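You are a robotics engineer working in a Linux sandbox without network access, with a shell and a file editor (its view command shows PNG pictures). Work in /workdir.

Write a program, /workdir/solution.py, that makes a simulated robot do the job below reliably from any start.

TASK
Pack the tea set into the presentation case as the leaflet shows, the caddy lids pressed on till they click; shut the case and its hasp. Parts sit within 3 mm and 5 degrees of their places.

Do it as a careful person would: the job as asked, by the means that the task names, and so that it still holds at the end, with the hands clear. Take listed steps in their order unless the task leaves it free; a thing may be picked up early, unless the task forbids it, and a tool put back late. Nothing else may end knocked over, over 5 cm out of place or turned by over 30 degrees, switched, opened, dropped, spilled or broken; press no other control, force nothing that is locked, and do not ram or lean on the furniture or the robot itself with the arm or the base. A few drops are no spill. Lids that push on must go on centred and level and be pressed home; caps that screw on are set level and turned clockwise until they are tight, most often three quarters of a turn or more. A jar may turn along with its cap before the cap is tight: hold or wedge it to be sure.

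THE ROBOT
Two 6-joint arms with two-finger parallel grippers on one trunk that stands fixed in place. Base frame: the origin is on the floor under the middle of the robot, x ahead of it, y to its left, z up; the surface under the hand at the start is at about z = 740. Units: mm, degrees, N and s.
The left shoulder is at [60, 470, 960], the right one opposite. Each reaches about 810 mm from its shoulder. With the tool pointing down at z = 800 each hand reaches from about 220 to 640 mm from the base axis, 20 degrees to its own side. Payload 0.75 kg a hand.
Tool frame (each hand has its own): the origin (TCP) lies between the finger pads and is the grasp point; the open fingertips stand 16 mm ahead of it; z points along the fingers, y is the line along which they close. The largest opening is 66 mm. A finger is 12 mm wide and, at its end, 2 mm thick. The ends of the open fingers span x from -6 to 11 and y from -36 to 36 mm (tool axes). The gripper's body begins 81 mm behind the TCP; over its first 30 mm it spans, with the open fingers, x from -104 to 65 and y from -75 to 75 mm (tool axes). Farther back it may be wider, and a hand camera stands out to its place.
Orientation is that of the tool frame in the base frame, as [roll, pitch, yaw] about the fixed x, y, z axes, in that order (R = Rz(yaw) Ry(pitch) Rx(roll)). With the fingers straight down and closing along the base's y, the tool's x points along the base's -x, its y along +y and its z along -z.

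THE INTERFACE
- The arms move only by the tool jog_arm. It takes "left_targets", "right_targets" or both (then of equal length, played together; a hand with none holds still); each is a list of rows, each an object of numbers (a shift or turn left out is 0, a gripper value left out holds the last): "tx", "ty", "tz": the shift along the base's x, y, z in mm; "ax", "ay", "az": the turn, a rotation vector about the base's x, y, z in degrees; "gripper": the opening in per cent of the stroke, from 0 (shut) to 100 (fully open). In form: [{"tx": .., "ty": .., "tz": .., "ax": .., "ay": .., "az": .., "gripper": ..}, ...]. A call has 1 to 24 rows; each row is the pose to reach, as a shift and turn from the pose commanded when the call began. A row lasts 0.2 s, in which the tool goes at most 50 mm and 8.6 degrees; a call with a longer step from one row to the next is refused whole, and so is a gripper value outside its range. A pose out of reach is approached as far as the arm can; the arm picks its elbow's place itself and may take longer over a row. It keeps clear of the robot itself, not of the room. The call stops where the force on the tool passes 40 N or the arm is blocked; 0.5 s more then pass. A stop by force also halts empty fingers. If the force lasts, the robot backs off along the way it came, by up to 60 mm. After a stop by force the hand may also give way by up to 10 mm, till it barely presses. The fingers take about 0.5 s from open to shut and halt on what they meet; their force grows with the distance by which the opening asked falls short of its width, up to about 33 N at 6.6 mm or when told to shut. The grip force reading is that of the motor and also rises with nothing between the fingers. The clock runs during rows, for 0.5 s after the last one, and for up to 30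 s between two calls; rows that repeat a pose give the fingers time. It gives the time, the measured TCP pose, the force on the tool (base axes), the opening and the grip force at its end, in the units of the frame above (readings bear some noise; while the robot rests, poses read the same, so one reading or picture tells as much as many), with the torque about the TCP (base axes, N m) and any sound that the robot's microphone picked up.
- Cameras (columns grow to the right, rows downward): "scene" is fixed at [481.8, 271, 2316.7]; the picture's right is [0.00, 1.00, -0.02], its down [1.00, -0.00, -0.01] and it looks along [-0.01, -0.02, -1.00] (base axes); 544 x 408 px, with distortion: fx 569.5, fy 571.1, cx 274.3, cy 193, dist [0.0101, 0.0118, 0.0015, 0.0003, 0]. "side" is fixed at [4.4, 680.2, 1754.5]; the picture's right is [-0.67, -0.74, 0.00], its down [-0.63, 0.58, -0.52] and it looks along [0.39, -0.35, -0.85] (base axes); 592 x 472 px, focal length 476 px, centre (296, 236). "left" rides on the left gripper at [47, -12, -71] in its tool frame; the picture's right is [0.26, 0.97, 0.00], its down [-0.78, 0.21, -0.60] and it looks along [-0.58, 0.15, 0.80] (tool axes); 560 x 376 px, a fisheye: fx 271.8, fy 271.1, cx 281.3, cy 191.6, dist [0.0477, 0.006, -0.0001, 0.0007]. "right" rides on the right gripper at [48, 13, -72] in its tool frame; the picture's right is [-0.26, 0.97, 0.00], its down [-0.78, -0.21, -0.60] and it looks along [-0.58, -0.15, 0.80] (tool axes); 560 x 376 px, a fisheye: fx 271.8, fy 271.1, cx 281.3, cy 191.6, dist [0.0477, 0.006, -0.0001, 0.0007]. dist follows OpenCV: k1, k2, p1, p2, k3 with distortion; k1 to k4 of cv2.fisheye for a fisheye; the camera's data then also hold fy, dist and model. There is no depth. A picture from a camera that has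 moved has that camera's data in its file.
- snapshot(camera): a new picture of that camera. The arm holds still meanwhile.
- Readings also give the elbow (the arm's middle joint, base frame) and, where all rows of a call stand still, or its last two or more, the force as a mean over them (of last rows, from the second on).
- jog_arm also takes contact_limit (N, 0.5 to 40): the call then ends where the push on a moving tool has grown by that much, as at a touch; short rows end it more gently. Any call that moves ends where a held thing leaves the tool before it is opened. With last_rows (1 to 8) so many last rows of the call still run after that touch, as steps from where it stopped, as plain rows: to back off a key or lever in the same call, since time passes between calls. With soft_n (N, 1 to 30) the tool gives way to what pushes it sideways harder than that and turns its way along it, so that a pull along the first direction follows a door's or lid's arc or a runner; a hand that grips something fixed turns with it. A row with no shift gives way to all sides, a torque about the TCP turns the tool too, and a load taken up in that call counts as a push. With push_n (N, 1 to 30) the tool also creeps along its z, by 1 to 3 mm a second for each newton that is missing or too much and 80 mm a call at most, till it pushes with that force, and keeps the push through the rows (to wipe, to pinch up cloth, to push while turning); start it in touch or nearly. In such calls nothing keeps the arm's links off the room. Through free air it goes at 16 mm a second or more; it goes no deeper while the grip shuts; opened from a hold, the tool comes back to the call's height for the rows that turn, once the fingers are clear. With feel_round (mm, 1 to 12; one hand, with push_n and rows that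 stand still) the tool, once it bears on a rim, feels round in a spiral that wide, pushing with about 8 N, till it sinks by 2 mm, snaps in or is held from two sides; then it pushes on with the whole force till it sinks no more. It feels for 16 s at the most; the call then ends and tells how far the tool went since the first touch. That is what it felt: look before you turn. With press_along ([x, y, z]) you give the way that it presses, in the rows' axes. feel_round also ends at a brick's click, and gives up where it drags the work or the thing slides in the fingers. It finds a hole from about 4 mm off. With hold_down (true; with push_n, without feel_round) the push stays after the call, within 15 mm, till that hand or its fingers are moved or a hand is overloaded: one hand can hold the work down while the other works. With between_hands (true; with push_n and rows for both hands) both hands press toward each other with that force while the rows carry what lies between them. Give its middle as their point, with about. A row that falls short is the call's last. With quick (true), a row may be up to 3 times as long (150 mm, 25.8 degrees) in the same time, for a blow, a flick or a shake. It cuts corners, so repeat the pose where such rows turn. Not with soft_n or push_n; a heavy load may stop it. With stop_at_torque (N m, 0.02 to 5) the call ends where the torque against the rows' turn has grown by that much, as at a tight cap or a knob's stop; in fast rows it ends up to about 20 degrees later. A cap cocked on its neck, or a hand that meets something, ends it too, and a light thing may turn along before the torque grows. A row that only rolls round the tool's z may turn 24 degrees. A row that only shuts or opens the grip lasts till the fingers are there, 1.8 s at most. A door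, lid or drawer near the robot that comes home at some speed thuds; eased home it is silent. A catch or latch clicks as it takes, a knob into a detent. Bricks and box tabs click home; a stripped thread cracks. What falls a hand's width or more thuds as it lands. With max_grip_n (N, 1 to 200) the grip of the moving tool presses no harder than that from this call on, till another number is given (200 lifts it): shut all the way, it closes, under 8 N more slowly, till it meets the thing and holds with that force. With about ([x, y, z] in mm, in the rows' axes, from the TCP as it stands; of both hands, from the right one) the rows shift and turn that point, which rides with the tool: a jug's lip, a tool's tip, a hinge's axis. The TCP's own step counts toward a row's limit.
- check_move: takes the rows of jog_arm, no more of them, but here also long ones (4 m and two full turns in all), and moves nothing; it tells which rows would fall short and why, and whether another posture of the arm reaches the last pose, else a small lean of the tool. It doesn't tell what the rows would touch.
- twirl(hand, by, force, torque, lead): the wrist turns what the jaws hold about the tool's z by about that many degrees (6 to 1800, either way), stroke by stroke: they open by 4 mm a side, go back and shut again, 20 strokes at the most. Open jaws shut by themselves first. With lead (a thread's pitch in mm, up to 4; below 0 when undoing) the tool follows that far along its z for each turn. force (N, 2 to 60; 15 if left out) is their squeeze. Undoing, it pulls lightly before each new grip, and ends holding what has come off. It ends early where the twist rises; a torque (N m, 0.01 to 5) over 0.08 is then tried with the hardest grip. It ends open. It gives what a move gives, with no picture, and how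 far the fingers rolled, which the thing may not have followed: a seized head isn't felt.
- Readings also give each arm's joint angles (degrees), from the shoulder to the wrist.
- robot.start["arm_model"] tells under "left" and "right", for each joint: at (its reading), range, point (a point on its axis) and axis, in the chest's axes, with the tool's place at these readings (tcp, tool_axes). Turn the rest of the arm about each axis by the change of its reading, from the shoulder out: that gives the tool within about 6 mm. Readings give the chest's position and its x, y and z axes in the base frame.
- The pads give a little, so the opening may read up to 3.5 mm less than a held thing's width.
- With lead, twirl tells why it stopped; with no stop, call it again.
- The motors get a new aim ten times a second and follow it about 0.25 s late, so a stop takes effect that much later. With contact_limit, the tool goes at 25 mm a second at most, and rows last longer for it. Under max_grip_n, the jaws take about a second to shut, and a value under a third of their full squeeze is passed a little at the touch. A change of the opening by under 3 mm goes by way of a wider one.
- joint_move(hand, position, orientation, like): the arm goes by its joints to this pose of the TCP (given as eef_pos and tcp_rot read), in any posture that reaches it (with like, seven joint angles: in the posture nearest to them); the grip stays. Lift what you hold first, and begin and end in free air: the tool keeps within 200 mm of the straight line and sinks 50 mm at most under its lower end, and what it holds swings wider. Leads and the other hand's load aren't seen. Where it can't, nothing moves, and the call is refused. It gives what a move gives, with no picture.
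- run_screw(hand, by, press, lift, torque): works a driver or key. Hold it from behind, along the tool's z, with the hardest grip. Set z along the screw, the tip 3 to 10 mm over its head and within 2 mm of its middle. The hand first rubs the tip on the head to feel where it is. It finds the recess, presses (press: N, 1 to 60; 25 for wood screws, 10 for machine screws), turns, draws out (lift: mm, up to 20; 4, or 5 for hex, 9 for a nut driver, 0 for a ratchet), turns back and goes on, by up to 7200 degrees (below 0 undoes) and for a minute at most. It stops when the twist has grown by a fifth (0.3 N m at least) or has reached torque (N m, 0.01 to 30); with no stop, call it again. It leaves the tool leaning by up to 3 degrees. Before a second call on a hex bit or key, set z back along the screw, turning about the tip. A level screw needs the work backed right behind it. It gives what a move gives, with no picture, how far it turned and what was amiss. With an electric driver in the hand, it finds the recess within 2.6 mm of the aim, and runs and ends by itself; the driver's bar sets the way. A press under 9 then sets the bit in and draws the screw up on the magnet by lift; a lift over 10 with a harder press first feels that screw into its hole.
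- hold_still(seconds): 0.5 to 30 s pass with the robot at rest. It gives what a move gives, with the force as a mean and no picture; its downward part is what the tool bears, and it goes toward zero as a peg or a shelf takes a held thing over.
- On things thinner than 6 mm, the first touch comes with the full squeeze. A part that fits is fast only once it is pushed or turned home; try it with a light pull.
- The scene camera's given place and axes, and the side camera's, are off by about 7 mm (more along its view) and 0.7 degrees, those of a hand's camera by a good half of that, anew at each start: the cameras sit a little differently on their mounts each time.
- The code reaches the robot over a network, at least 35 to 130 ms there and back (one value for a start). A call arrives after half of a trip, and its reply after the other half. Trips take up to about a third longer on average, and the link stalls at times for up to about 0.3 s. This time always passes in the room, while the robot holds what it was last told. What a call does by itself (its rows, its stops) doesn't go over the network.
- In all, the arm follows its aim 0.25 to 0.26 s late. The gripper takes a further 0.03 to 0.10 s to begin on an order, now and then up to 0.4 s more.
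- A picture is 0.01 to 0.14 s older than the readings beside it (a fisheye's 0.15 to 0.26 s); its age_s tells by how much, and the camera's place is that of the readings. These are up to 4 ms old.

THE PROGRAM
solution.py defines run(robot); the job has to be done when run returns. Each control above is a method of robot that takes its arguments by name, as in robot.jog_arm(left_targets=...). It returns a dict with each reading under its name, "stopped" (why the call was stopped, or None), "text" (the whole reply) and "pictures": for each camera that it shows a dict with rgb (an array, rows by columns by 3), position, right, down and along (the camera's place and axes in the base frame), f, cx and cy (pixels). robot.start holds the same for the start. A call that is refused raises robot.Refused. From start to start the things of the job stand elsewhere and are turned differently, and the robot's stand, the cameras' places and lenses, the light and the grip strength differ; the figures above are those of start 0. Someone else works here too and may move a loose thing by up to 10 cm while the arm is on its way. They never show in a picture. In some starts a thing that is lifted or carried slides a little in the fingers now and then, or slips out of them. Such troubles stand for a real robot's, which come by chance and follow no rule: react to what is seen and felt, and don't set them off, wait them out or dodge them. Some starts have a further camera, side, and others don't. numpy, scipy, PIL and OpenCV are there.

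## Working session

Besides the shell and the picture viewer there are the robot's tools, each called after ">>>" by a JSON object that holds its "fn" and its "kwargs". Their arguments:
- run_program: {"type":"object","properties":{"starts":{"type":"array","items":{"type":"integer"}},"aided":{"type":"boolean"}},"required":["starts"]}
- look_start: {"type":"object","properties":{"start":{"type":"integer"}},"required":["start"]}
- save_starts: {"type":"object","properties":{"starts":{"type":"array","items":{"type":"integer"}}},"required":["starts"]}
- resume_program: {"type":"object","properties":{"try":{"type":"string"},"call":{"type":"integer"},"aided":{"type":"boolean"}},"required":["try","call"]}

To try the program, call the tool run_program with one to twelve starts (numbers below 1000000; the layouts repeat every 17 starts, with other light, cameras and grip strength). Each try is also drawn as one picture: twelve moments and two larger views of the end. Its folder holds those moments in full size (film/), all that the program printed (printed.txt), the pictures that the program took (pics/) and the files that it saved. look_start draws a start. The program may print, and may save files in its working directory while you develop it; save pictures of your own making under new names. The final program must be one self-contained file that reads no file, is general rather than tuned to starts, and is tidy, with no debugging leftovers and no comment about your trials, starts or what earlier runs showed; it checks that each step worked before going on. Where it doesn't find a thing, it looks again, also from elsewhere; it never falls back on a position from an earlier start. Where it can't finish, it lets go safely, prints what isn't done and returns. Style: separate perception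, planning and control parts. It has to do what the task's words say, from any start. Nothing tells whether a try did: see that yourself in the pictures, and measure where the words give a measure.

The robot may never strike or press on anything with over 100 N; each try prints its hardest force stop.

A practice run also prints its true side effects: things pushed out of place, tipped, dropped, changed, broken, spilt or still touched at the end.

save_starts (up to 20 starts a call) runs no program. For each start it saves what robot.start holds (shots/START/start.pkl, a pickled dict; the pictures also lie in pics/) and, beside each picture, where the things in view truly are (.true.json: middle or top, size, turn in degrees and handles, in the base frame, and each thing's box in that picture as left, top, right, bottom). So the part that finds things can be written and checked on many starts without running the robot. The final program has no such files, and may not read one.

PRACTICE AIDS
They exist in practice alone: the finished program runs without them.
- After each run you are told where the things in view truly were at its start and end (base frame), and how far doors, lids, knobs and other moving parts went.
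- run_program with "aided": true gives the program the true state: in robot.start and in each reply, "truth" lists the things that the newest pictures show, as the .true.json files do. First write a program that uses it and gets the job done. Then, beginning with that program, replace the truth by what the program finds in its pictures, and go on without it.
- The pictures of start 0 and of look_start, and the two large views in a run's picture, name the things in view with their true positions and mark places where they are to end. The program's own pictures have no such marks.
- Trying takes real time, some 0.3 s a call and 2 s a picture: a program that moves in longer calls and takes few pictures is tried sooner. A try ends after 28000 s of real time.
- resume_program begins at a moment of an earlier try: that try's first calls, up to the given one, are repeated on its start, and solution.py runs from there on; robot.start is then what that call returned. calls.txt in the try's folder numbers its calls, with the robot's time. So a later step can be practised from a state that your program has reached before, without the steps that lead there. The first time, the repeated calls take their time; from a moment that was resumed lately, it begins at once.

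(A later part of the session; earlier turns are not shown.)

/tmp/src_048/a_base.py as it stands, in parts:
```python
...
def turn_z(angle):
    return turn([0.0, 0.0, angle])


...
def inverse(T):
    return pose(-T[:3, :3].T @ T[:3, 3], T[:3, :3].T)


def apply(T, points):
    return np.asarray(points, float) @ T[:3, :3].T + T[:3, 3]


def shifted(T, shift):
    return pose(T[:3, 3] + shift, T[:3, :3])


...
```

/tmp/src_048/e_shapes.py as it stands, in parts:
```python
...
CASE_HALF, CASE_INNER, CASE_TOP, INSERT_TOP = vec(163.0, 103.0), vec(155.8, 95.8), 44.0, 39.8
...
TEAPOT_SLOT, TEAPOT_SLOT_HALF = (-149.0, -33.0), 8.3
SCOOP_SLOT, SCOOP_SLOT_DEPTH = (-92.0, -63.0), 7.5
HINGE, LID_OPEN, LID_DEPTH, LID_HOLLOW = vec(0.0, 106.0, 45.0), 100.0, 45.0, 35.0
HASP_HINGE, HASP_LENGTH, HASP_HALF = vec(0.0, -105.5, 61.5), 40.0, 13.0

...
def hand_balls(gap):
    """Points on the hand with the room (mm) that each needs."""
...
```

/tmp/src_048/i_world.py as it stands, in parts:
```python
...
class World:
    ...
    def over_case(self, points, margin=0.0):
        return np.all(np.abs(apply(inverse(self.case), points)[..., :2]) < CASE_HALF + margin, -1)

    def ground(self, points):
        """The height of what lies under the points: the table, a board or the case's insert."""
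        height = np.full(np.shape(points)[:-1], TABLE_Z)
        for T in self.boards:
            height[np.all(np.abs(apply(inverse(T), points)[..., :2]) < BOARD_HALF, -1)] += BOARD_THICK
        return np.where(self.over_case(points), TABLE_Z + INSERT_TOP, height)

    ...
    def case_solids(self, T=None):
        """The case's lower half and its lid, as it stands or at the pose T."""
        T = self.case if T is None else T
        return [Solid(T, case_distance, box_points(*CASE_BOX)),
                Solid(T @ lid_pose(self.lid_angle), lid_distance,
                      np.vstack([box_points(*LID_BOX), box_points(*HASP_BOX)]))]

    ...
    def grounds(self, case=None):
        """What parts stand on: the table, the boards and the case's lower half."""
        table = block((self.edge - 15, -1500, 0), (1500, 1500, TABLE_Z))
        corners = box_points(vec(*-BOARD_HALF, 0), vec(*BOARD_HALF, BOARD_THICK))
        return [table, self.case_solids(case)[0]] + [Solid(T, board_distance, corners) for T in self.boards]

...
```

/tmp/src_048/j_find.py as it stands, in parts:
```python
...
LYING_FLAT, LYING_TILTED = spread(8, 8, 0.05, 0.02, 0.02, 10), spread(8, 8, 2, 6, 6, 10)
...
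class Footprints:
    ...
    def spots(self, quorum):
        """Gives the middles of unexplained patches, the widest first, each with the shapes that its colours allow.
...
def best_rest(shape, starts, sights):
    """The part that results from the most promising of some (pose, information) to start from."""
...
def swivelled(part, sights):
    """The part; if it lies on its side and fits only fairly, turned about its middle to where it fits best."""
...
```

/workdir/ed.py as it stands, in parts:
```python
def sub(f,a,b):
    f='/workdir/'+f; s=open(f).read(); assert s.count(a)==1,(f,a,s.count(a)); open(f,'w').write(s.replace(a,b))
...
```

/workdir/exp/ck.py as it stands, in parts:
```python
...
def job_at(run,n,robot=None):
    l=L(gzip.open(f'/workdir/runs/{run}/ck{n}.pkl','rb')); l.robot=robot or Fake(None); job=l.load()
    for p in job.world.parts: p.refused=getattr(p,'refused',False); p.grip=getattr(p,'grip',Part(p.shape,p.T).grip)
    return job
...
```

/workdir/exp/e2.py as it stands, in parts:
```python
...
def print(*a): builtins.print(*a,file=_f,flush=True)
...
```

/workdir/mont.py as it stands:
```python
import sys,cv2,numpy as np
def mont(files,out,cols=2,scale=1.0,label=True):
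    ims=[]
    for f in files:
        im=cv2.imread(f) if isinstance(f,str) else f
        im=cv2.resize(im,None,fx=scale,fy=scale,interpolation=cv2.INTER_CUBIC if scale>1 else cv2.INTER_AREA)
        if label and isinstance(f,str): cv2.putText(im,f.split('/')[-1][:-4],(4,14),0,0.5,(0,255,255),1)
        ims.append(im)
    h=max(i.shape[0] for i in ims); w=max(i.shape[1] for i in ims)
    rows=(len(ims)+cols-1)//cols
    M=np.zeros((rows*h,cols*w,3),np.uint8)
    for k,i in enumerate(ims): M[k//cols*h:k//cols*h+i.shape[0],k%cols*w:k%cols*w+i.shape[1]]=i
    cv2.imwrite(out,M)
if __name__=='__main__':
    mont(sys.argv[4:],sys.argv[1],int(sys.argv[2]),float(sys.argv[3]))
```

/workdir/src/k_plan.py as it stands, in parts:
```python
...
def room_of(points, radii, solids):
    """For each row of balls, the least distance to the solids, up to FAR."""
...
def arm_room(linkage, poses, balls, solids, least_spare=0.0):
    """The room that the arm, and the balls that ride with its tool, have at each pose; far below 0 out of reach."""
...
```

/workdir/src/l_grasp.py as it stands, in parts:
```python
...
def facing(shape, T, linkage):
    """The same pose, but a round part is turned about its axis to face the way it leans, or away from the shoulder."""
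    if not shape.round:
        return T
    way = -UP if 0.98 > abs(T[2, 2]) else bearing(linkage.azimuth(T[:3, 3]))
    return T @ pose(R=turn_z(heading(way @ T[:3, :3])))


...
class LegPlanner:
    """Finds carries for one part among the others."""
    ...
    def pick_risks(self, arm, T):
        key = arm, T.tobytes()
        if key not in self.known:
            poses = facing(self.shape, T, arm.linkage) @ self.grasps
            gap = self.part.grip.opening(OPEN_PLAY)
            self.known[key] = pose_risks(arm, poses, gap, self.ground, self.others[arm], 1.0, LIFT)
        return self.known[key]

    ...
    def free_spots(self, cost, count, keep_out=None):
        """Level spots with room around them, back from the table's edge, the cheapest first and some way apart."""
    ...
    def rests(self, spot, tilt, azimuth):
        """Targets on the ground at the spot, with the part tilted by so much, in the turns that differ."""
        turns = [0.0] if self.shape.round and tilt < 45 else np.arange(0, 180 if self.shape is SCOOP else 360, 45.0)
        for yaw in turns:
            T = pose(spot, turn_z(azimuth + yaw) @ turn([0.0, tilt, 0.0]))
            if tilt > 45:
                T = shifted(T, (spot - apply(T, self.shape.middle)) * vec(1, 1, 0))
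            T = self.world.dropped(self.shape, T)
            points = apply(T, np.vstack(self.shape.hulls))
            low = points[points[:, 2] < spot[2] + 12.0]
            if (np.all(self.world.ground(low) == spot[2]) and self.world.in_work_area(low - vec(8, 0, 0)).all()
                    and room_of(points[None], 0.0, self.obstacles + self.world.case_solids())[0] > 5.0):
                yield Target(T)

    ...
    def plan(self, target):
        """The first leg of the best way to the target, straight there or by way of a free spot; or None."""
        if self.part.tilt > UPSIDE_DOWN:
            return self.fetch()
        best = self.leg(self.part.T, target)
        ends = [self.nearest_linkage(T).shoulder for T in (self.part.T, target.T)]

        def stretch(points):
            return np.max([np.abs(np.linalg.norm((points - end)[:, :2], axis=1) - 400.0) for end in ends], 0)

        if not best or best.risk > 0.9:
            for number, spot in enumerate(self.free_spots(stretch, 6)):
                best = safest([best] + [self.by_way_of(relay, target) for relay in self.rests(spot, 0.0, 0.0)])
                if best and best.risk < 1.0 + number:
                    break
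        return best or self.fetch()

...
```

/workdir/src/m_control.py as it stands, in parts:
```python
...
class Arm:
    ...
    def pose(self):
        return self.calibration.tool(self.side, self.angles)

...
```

```bash
cd /workdir; cat > /tmp/t.py <<'E'
from cl import *
for n in (343,375):
    job=job_at('049_start100',n); W=job.world; lid=[p for p in W.parts if p.shape is GREEN_LID][0]
    print(lid.T[:3,3],lid.tilt,lid.merit,W.ground(lid.middle),[apply(inverse(T),lid.middle) for T in W.boards],W.unknown,W.leaflet[:,:2].round().tolist())
    lp=LegPlanner(job.rig,lid); print(lp.pick_risks(job.rig.arms[0],lid.T).min())
    print(arm_room(job.rig.arms[0].linkage,[facing(lid.shape,lid.T,job.rig.arms[0].linkage)@lp.grasps[7,0]],hand_balls(58),W.grounds()))
E
./py /tmp/t.py; sed -n 1,300p src/j_find.py
```

```text
[665.  551.7 740. ] 0.00021019828641837235 0.799724756895374 748.0 [array([157.7,  17.1,   7. ]), array([135.7, 664.5,   7. ])] [] [[756.0, 780.0], [1036.0, 848.0], [1036.0, 408.0], [756.0, 412.0]]
inf
[-1000.]
[660.8 551.3 748. ] 0.0005094205037516012 0.946104321866505 748.0 [array([153.1,  15.6,  15. ]), array([130.8, 665.5,  15. ])] [] [[756.0, 776.0], [1036.0, 844.0], [1036.0, 404.0], [756.0, 408.0]]
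0.08787172819520306
[-1000.]

# ======================================================================
# Perception: finding the parts in several views
# ======================================================================

SHAPES_OF_MATERIAL = [((BROWN,), 0.5, (SAUCER,)), ((RED, RUST), 0.01, (RED_CADDY, RED_LID)),
                      ((GREEN, OLIVE), 0.01, (GREEN_CADDY, GREEN_LID)),
                      ((GREY, DARK), 0.5, (CUP, TEAPOT, PITCHER, INFUSER, SIEVE, POT_LID))]
SEEN, WELL_SEEN, SURE = 0.45, 0.53, 0.7  # shares of a part's edges that the pictures bear out
SLIDING = spread(2, 2, 0.02, 0.01, 0.01, 0.01)
LYING_FLAT, LYING_TILTED = spread(8, 8, 0.05, 0.02, 0.02, 10), spread(8, 8, 2, 6, 6, 10)
CAUGHT = spread(8, 8, 8, 10, 10, 10)


class Sunk:
    """A shape as it shows in the case: sunk up to a level, and before a backdrop of certain materials."""

    def __init__(self, shape, level, backdrop):
        self.shape, self.level, self.backdrop = shape, level, backdrop
        self.middle, self.grips, self.core = shape.middle, shape.grips, self

    def outline(self, eye):
        edges = self.shape.outline(eye)
        edges.inside = edges.inside & ~self.backdrop
        return edges[edges.point[:, 2] > self.level]


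class Footprints:
    """What some views show just above the ground, in the cells of a grid."""
    cell = 3.0

    def __init__(self, world, views, low, high):
        self.world, self.views = world, views
        axes = [np.arange(a, b, self.cell) for a, b in zip(low, high)]
        grid = np.stack(np.meshgrid(*axes, [0.0], indexing='ij'), -1)
        self.shape, self.points = grid.shape[:2], grid.reshape(-1, 3)
        self.points[:, 2] = world.ground(self.points) + 7.0
        self.open = world.in_work_area(self.points)
        self.pixels = [view.project(self.points) for view in views]
        self.labels = np.array([sample(view.labels, uv, DARK, cv2.INTER_NEAREST)
                                for view, uv in zip(views, self.pixels)])
        distances = np.array([np.linalg.norm(self.points - view.eye, axis=1) for view in views])
        self.weights = np.float32(np.clip(330.0 / distances, 0, 1) ** 2 * (distances < 520.0))
        for view, weights in zip(views, self.weights):
            weights *= view.shows(self.points) & ~world.behind_case(view.eye, self.points, 4.0)
        self.inside_case = world.over_case(self.points, 4.0)
        clutter = np.uint8(~self.open | ~self.bare() & (self.weights.sum(0) > 0)).reshape(self.shape)
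        wide = cv2.morphologyEx(np.pad(clutter, 40, 'edge'), cv2.MORPH_OPEN,
                                cv2.getStructuringElement(cv2.MORPH_ELLIPSE, (39, 39)))
        self.open &= wide[40:-40, 40:-40].ravel() == 0
        for part in world.parts:
            self.explain(part)

    def explain(self, part):
        """Leaves out the pixels that show this part."""
        for view, pixels, weights in zip(self.views, self.pixels, self.weights):
            mask = np.zeros_like(view.hidden)
            for hull in part.hulls():
                paint_hull(mask, view, hull)
            if mask.any():
                weights *= sample(grown(mask, 2), pixels, 0, cv2.INTER_NEAREST) == 0

    def share(self, kinds, cells=slice(None)):
        return np.sum(self.weights[:, cells] * among(self.labels[:, cells], kinds), 0)

    def bare(self, quorum=0.3):
        share = np.where(self.inside_case, self.share((LINING, BAMBOO, NAVY, BOARD, DARK)),
                         self.share((TABLE, BOARD, BAMBOO)))
        return share > quorum * self.weights.sum(0)

    def spots(self, quorum):
        """Gives the middles of unexplained patches, the widest first, each with the shapes that its colours allow.

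        A cell counts as bare if that share of the views shows it so.
        """
        while True:
            total = self.weights.sum(0)
            taken = np.uint8(self.open & (total > 0.2) & ~self.bare(quorum)).reshape(self.shape)
            width = cv2.distanceTransform(np.pad(taken, 1), cv2.DIST_L2, 5)[1:-1, 1:-1] * self.cell
            if width.max() < 8.5:
                return
            spot = self.points[cv2.GaussianBlur(width, (0, 0), 1.0).argmax()]
            away = np.linalg.norm((self.points - spot)[:, :2], axis=1)
            near = (away < 25.0) & (taken.ravel() > 0)
            self.open &= away > max(width.max(), 15.0)
            yield spot, [shape for kinds, least, shapes in SHAPES_OF_MATERIAL for shape in shapes
                         if self.share(kinds, near).sum() > least * total[near].sum()]

    def scoop(self):
        """The rough pose of the longish patch that is yellower than the boards, or None."""
        yellow = np.zeros(len(self.points))
        for view, pixels, labels, weights in zip(self.views, self.pixels, self.labels, self.weights):
            level = np.log(sample(view.image, pixels) + 3)
            yellow += weights * (level[:, 1] - level[:, 2]) * among(labels, (BOARD, BAMBOO, LINING))
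        yellow = yellow / (self.weights.sum(0) + 1e-3) + 0.07 * (self.points[:, 2] < TABLE_Z + 10.0)
        yellow = np.clip(yellow - 0.33, 0, 0.12) / 0.12 * (self.open & ~self.inside_case)
        yellow = np.float32(yellow).reshape(self.shape)
        offsets = self.cell * np.moveaxis(np.indices((49, 49)) - 24.0, 0, -1)
        best = (0.35, None)
        for yaw in range(0, 180, 5):
            beyond = np.max(np.abs(offsets @ turn_z(yaw)[:2, :2]) - vec(SCOOP.half_length, SCOOP.radius), -1)
            inner, outer = beyond < 0, (beyond > 3) & (beyond < 12)
            merit = cv2.filter2D(yellow, -1, np.float32(inner / inner.sum() - outer / outer.sum()),
                                 borderType=cv2.BORDER_CONSTANT)
            if merit.max() > best[0]:
                best = (merit.max(), pose(self.points[merit.argmax()] - 7.0 * UP, turn_z(yaw)))
        return best[1]


def disc(reach, step):
    """Level shifts up to the reach."""
    axis = np.arange(-(reach // step), reach // step + 1) * step
    shifts = np.stack(np.meshgrid(axis, axis, [0.0]), -1).reshape(-1, 3)
    return shifts[np.linalg.norm(shifts, axis=1) <= reach]


def best_sights(world, views, spot, count, but=()):
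    """The views that show the spot best, each with the pixels in which something may hide it."""
    around = spot + 25.0 * np.vstack([np.eye(3), -np.eye(3)[:2], 2 * UP])
    merits = [np.mean(view.shows(around) & ~world.behind_case(view.eye, around)) ** 2 * view.scale_at(spot)
              * (0.4 if 'case' in view.astray else 1.0) for view in views]
    return [(views[i], world.hidden_at(views[i], spot + 10.0 * UP, but))
            for i in np.argsort(merits)[::-1][:count] if merits[i] > 0.55 * max(merits)]


def resting_poses(world, shape, spot):
    """Ways in which the shape may rest with its middle over the spot, each with the information that it holds."""
    ring = Edges.circle(spot, 30.0, ANY_CHANGE, 24)
    levels = world.ground(ring.point)

    def over_spot(R):
        return pose(spot - R @ shape.middle, R)

    for level in np.unique(levels):
        for tilt in shape.tilts:
            for yaw in range(0, 360, 30) if tilt % 180 else [0]:
                T = over_spot(turn_z(yaw) @ turn([0, tilt, 0]))
                points = apply(T, shape.body)
                lowest = points[:, 2].min(where=points[:, 0] > min(world.edge, spot[0] - 5.0), initial=np.inf)
                yield shifted(T, UP * (level - lowest)), LYING_TILTED if tilt % 180 else LYING_FLAT
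    if np.ptp(levels):
        downhill = unit((levels.mean() - levels) @ ring.outward)
        for tilt in (12, 25):
            yield world.dropped(shape, over_spot(turn(np.cross(UP, downhill) * tilt))), LYING_TILTED
    if world.over_case(spot, 10.0):
        top = max([TABLE_Z + INSERT_TOP] + [part.top[2] for part in world.parts
                                            if norm((part.middle - spot)[:2]) < 45.0])
        for tilt, yaw in [(0, 0)] + [(tilt, yaw) for tilt in (15, 30, 50) for yaw in range(0, 360, 45)]:
            T = over_spot(turn_z(yaw) @ turn([0, tilt, 0]))
            for level in np.arange(top, TABLE_Z + INSERT_TOP - 0.6 * shape.height, -8.0):
                yield shifted(T, UP * (level - apply(T, shape.body)[:, 2].min())), CAUGHT


def scoop_rests(world, T):
    """Ways in which the scoop may rest about the pose T: level, or with one end on something higher."""
    level = pose(T[:3, 3], turn_z(heading(T[:3, 0])))
    poses = [world.dropped(SCOOP, level @ pose(R=turn([0, pitch, 0]))) for pitch in np.arange(-12, 12.1, 0.5)]
    lowest = min(poses, key=lambda T: T[2, 3])
    prior = LYING_FLAT if lowest[2, 2] > 0.9999 else spread(8, 8, 0.3, 0.5, 0.5, 10)
    return [(shifted(lowest, lowest[:3, 1] * side), prior) for side in (0.0, 2.5, -2.5)]


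def evidence(view, hidden, edges, uv, normals):
    """How well the picture bears out each edge sample at the pixels uv (up to 1), and whether it can tell."""
    seen = sample(hidden, uv, 1, cv2.INTER_NEAREST) == 0
    step = normals * max(1.5, 1.8 * view.scale_at(edges.point.mean(0)))
    inner, outer = np.log(sample(view.image, np.stack([uv - step, uv + step])) + 10)
    sharp = np.clip(strength(outer - inner, edges.change) / 0.3, -0.5, 1.0)
    within = np.maximum(view.holds(uv - step, edges.inside), sharp * (edges.inside >= MIRROR))
    bounds = np.maximum(within - view.holds(uv + step, edges.inside),
                        np.where(view.lenient(edges, uv), 0.7 * sharp, -1.0))
    return seen * np.where(edges.inside > 0, bounds, sharp), seen


def contrast(shape, T, sights, shifts):
    """For each shift of the shape, roughly the share of its edges that the pictures have."""
    gain, count = np.zeros(len(shifts)), 8.0
    middle = apply(T, shape.middle)
    for view, hidden in sights:
        edges = shape.outline(apply(inverse(T), view.eye))[::2].placed(T)
        if len(edges):
            uv, normals = view.trace(edges)
            uv = uv + (view.project(middle + shifts) - view.project(middle))[:, None]
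            gains, seen = evidence(view, hidden, edges, uv, normals)
            gain, count = gain + gains.sum(1), count + seen.sum(1)
    return gain / count


def aim_teapot(T, sights):
    """The teapot's pose, turned about its axis till its spout and its handle lie on those in the pictures."""
    def merit(T):
        total = 0.0
        for view, hidden in sights:
            edges = TEAPOT.tubes(apply(inverse(T), view.eye)).placed(T)
            if len(edges):
                gains, seen = evidence(view, hidden, edges, *view.trace(edges))
                total += gains.sum() - 0.3 * seen.sum()
        return total

    return max((T @ pose(R=turn_z(angle)) for angle in np.arange(0.0, 360.0, 2.5)), key=merit)


def merit_of(shape, T, sights):
    """The share of the shape's edges that the pictures have, where each view may be a little off."""
    fits = [refine(shape.outline, [sight], T, SLIDING, (3, 2)) for sight in sights]
    return sum(fit.agreeing for fit in fits) / (sum(fit.visible for fit in fits) + 10.0)


def best_rest(shape, starts, sights):
    """The part that results from the most promising of some (pose, information) to start from."""
    def fitted(shape, T, prior):
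        reaches = (7, 5, 4, 3, 2) if sights[0][0].scale_at(T[:3, 3]) > 1.3 else (4, 3, 2)
        T = refine(shape.outline, sights, T, prior, (12, 9, 9, 7, 5) * (prior is CAUGHT) + reaches).T
        return Part(shape, T, merit_of(shape, T, sights) + 0.04 * (T[2, 2] > 0.999)), prior

    part, prior = max((fitted(shape.core, *start) for start in starts), key=lambda fit: fit[0].merit)
    return fitted(shape, aim_teapot(part.T, sights), prior)[0] if shape is TEAPOT else part


def swivelled(part, sights):
    """The part; if it lies on its side and fits only fairly, turned about its middle to where it fits best."""
    if not (is_lying(part.T) and 0.3 < part.merit < SURE):
        return part
    shape, shifts, guesses = part.shape, disc(3.0, 1.5), []
    for tilt in [part.tilt] + [tilt for tilt in shape.tilts if tilt % 180 and abs(tilt - part.tilt) > 4.0]:
        for yaw in range(0, 360, 6):
            R = turn_z(yaw) @ turn([0, tilt, 0])
            T = pose(part.middle - R @ shape.middle, R)
            merits = contrast(shape.core, T, sights[:3], shifts)
            guesses.append((merits.max(), shifted(T, shifts[merits.argmax()]), LYING_TILTED))
    best = best_rest(shape, [guess[1:] for guess in sorted(guesses, key=lambda guess: -guess[0])[:8]], sights)
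    return best if best.merit > part.merit + 0.04 else part


def identify(world, sights, spot, shapes):
    """For each shape that may lie at the spot, the part that best explains the views."""
    slant = np.mean([(view.eye - spot) / (view.eye - spot)[2] for view, _ in sights], 0) - UP
    grid, fits, best_rough = disc(55.0, 2.5), [], 0.0
    for upright in (True, False):
        guesses = {shape: [] for shape in shapes}
        for shape in shapes:
            reach = slant * 0.45 * shape.height
            along = np.clip(grid @ reach / (reach @ reach + 1e-6), -1, 1)
            shifts = grid[np.linalg.norm(grid - along[:, None] * reach, axis=1) < 13.0]
            for T, prior in resting_poses(world, shape, spot + 0.9 * reach):
                if upright == (T[2, 2] > 0.999):
                    merits = contrast(shape.core, T, sights[:3], shifts)
                    guesses[shape].append((merits.max(), shifted(T, shifts[merits.argmax()]), prior))
                    best_rough = max(best_rough, merits.max())
        for shape in shapes:
            ranked = sorted(guesses[shape], key=lambda guess: -guess[0])
            starts = [guess[1:] for guess in ranked[:4 + len(ranked) // 20] if guess[0] > max(best_rough - 0.22, 0.2)]
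            fits += [best_rest(shape, [start for start in starts if is_lying(start[0]) == lying], sights)
                     for lying in {is_lying(T) for T, _ in starts}]
        best = max([0.0] + [part.merit for part in fits])
        if best > SURE + 0.06:
            break
    fits = [swivelled(part, sights) if part.merit > best - 0.15 else part for part in fits]
    return {part.shape: part for part in sorted(fits, key=lambda part: part.merit)}


def candidates(world, footprints, missing):
    """The spots that are not bare, each with the missing parts that may lie there.

    Steel mirrors the ground; so if the plain spots are too few, those that only some of the views show are tried too.
    """
    spots, wanted = [], sum(shape is not SCOOP for shape in missing)
    for quorum, least in ((0.3, 0.0), (0.65, 0.35)):
        for spot, shapes in footprints.spots(quorum) if wanted > 0 else ():
            shapes = [shape for shape in shapes if shape in missing]
            if not shapes:
                continue
            parts = identify(world, best_sights(world, footprints.views, spot, 4), spot, shapes)
            parts = {shape: part for shape, part in parts.items() if not world.on_leaflet(part.middle)}
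            best = max(parts.values(), key=lambda part: part.merit, default=Part(shapes[0], pose(spot)))
            if best.merit > SEEN:
                footprints.explain(best)
                wanted -= 1
            if best.merit >= least:
                spots.append((spot, parts))
    return spots


def find_parts(world, views):
    """The parts that the set still lacks, as far as the views show them; and the spots in doubt."""
    footprints = Footprints(world, views, world.middle[:2] + (-230, -600), world.middle[:2] + (375, 580))
    missing = world.missing()
    spots = candidates(world, footprints, missing)
    merits = np.array([[parts[shape].merit if shape in parts else 0.0 for shape in missing] for _, parts in spots])
    found, doubtful = [], dict(enumerate(spot for spot, _ in spots))
    for i, k in zip(*linear_sum_assignment(merits.reshape(len(spots), len(missing)), maximize=True)):
        if merits[i, k] > SEEN:
            part = spots[i][1][missing[k]]
            found.append(part)
            if part.merit > max([SURE] + [other.merit + 0.04 for other in spots[i][1].values() if other is not part]):
                del doubtful[i]
    T = footprints.scoop() if SCOOP in missing else None
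    if T is not None:
        found.append(best_rest(SCOOP, scoop_rests(world, T), best_sights(world, views, T[:3, 3], 3)))
    return found, [doubtful[i] for i in sorted(doubtful, key=lambda i: -merits[i].max(initial=0.0))]
```

```bash
cd /workdir; cat > /tmp/p.py <<'E'
from ed import *
sub('src/j_find.py','''def identify(world, sights, spot, shapes):''','''def grounded(world, part, sights, slant):
    """The part; if it stands level but off the ground under its middle, slid along the line of sight to that height."""
    def gap(part):
        return world.ground(part.middle) - part.T[2, 3]

    if part.tilt > 1.0 or abs(gap(part)) < 4.0 or world.over_case(part.middle, 30.0):
        return part
    other = best_rest(part.shape, [(shifted(part.T, gap(part) * (UP + slant)), LYING_FLAT)], sights)
    return other if abs(gap(other)) < 4.0 and other.merit > part.merit - 0.08 else part


def identify(world, sights, spot, shapes):''')
sub('src/j_find.py','''    fits = [swivelled(part, sights) if part.merit > best - 0.15 else part for part in fits]
''','''    fits = [grounded(world, swivelled(part, sights), sights, slant) if part.merit > best - 0.15 else part
            for part in fits]
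''')
# relay spots on the insert
sub('src/e_shapes.py','''SCOOP_SLOT, SCOOP_SLOT_DEPTH = (-92.0, -63.0), 7.5
''','''SCOOP_SLOT, SCOOP_SLOT_DEPTH = (-92.0, -63.0), 7.5
INSERT_FLATS = [(x, -69.0, INSERT_TOP) for x in (-81.0, 81.0)]  # beside the scoop's slot, wide enough for a part
''')
sub('src/l_grasp.py','''            for number, spot in enumerate(self.free_spots(stretch, 6)):
''','''            spots = self.free_spots(stretch, 6)
            if self.shape.round and ends[0] is not ends[1]:
                spots[2:2] = apply(self.world.case, INSERT_FLATS)
            for number, spot in enumerate(spots):
''')
sub('src/l_grasp.py','''        """The first leg of the best way to the target, straight there or by way of a free spot; or None."""''','''        """The first leg of the best way to the target, straight there or by way of a free spot; or None.

        A part that has to change hands may also be set down on the case's insert.
        """''')
sub('src/l_grasp.py','''        for yaw in turns:
            T = pose(spot, turn_z(azimuth + yaw)''','''        solids = self.obstacles + self.world.case_solids()[:not self.world.over_case(spot)]
        for yaw in turns:
            T = pose(spot, turn_z(azimuth + yaw)'''.replace('self.world.case_solids()[:not self.world.over_case(spot)]','([] if self.world.over_case(spot) else self.world.case_solids())'))
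sub('src/l_grasp.py','''room_of(points[None], 0.0, self.obstacles + self.world.case_solids())[0] > 5.0''','''room_of(points[None], 0.0, solids)[0] > 5.0''')
E
./py /tmp/p.py; grep -n "half_length" src/e_turned.py | head -3; ./py exp/nv.py 049_start100 200 202 235 237 full; sed -n 106,112p runs/049_start100/log.txt; sed -n 150,239p src/e_turned.py
```

```text
149:    half_length, radius, inner, height = 55.0, 12.1, 9.7, 15.8
153:        self.box = vec(-self.half_length, -self.radius, 0.0), vec(self.half_length, self.radius, self.height)
154:        self.body = np.array([(x, sign * y, z) for x in np.linspace(-1, 1, 23) * self.half_length for sign in (1, -1)
== checkpoint 232 packing the sieve t 447.5 cpu 61
 leg sieve left risk 0.40 lean 20 tilt 0 final
   hover #236 sieve merit 0.71 d [ 0.2  0.4  0.1 -0.   0.   6.6] tilt 0.0 {'l': '14/15'} 
   hover #238 sieve merit 0.69 d [-0.1  0.2  0.2 -0.  -0.   8.2] tilt 0.0 {'l': '13/14'} 
   reached [-0.1 -0.6 -0.9]
   grip [2.  0.1 1.9] gap 55.1 width 55.6
   lifted gap 55.0 force 6.6
    grips, span, middle = [Grip(14.0, 12.0, 2 * radius)], 56.0, vec(0, 0, height / 2)

    def __init__(self):
        self.box = vec(-self.half_length, -self.radius, 0.0), vec(self.half_length, self.radius, self.height)
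        self.body = np.array([(x, sign * y, z) for x in np.linspace(-1, 1, 23) * self.half_length for sign in (1, -1)
                              for y, z in ((6.0, 0.0), (11.0, 6.0), (self.radius, self.height))])
        self.hulls, self.core = [self.body], self

    def distance(self, points):
        return box_distance(points, *self.box)

    def outline(self, eye):
        pieces, angles = [], np.radians(np.linspace(-65.0, 65.0, 9))
        for sign in (1, -1):
            for y, change in ((self.radius, -BRIGHTER), (self.inner, BRIGHTER)):
                end = vec(self.half_length - 2, sign * y, self.height)
                pieces.append(Edges.line(end * vec(-1, 1, 1), end, vec(0, sign, 0), change, 16))
            end, out = vec(sign * self.half_length, 0.0, self.height), vec(sign, 0, 0)
            across = np.c_[0 * angles, np.sin(angles), -np.cos(angles)]
            pieces.append(Edges(end + self.inner * across, np.cross(across, out), out, ANY_CHANGE))
            for y in (self.inner, -self.radius):
                pieces.append(Edges.line(end + vec(0, y, 0), end + vec(0, y + self.radius - self.inner, 0),
                                         out, ANY_CHANGE, 2))
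        return Edges.join(pieces)


def caddy(name, paint, change):
    return Turned(name, [(20.8, 0, paint | MIRROR), (21.0, 44, paint | MIRROR),
                         (19.5, 44.1, STEEL), (19.3, 56.5, STEEL), (18.2, 58, STEEL)],
                  [(18.4, 58, ANY_CHANGE, 'rim'), (21.0, 43.4, change, 'band')], (0, 90), (37.0, 8.0))


def caddy_lid(name, paint):
    return Turned(name, [(21.2, 0, paint), (21.4, 13.1, paint), (20.7, 14, paint)],
                  [(21.0, 13.6, ANY_CHANGE, 'rim')], (0,), (7.5, 11.0))


TEAPOT = Teapot('teapot', [(r, h, CHINA) for r, h in ((20, 0), (26.7, 7), (29.8, 14), (30, 22), (30, 30), (28.9, 38),
                                                       (23, 44), (23, 50))],
                [(19.5, 50, BRIGHTER, 'mouth'), (23, 50, ANY_CHANGE, 'rim')], (0,), (32.0, 12.0))
PITCHER = Turned('pitcher', [(r, h, CHINA) for r, h in ((17.7, 0), (17.7, 3), (25.6, 10.9), (25.8, 49), (25.8, 50))],
                 [(22.8, 50, BRIGHTER, 'mouth'), (25.9, 49.6, ANY_CHANGE, 'rim')],
                 (0, 90, 180), (38.0, 8.0), (22.0, 8.0))
INFUSER = Turned('infuser', [(r, h, STEEL) for r, h in ((14, 0), (16.9, 3), (17.1, 30.6), (22.8, 30.7), (23, 33))],
                 [(15.7, 33, BRIGHTER, 'mouth'), (23, 33, ANY_CHANGE, 'rim')],
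                 (0, 80, 90, 180), (32.0, 11.0), (14.0, 8.0))
SIEVE = Turned('sieve', [(r, h, CHINA) for r, h in ((18, 0), (21.5, 7), (27.2, 12), (28.1, 18), (28, 19))],
               [(25.4, 19, BRIGHTER, 'mouth'), (28, 18.6, ANY_CHANGE, 'rim')], (0, 180), (16.0, 9.0), (13.5, 13.0))
POT_LID = Turned('teapot lid', [(14, 0, CHINA), (14, 7, CHINA), (22.7, 7.1, CHINA), (23.1, 8.9, CHINA),
                                (5, 14, KNOB), (6.5, 19.5, KNOB), (4.5, 23.5, KNOB)],
                 [(6.0, 19.0, -BLUER, 'knob')], (0, 38), (19.5, 12.0))
RED_CADDY, GREEN_CADDY = caddy('red caddy', RED_PAINT, REDDER), caddy('green caddy', GREEN_PAINT, vec(-0.6, 1, -0.4))
CADDY_LIDS = RED_LID, GREEN_LID = caddy_lid('red lid', RED_PAINT), caddy_lid('green lid', GREEN_PAINT)
SAUCER = Turned('saucer', [(27.6, 0, WOOD), (28.1, 13.2, WOOD), (27.9, 13.8, WOOD)],
                [(14.9, 4.8, ANY_CHANGE, 'mouth'), (28, 13.5, ANY_CHANGE, 'rim')], (0,), (11.5, 12.0))
CUP = Turned('cup', [(r, h, CHINA) for r, h in ((12.3, 0), (12.3, 3), (16.5, 7.1), (20.8, 14), (22.9, 23), (25, 33.5),
                                                (24.9, 34))],
             [(23.1, 34, BRIGHTER, 'mouth'), (25, 33.6, ANY_CHANGE, 'rim')], (0, 63, 180), (32.5, 7.0), (24.0, 11.0))
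SCOOP = Scoop()
TEAPOT_NECK = Turned('teapot', [(23, 0, CHINA), (23, 10.3, CHINA), (6.5, 15.4, KNOB), (6.5, 25, KNOB)],
                     [], (0,), (6.0, 12.5))

TEA_SET = {TEAPOT: 1, PITCHER: 1, INFUSER: 1, SIEVE: 1, POT_LID: 1, RED_CADDY: 1, GREEN_CADDY: 1, RED_LID: 1,
           GREEN_LID: 1, SAUCER: 4, CUP: 4, SCOOP: 1}


class Part:
    """One thing of the set, at a pose; merit tells how well the pictures bore that out.

    place is where it is packed; refused tells whether it has been found sitting badly at one.
    """

    def __init__(self, shape, T, merit=0.0):
        self.shape, self.T, self.merit, self.place, self.refused = shape, T, merit, None, False
        self.grip = shape.grips[-1 if self.tilt > UPSIDE_DOWN else 0]

    @property
    def middle(self):
        return apply(self.T, self.shape.middle)

    @property
    def top(self):
        return apply(self.T, UP * self.shape.height)

    @property
    def tilt(self):
        return angle_between(self.T[:3, 2], UP)

    def hulls(self):
        return [apply(self.T, hull) for hull in self.shape.hulls]Traceback (most recent call last):
  File "/workdir/exp/nv.py", line 28, in <module>
    n=N[int(a)]; v=view_of(n); sh=S[n['shape']]; lab='%s %s %.2f'%(a,n['what'],n['merit'])
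      ~^^^^^^^^
KeyError: 235
```

```bash
cd /workdir; sed -i 's/(x, -69.0, INSERT_TOP) for x in (-81.0, 81.0)/(x, -64.0, INSERT_TOP) for x in (-77.0, 77.0)/' src/e_shapes.py; ./py exp/nv.py 049_start100 200 202 236 238; cp v/a.png v/b.png; ./py exp/nv.py 049_start100 200 202 238 full; ./py mont.py v/a.png 1 1 v/a.png v/b.png
```

```text
(no output)
```

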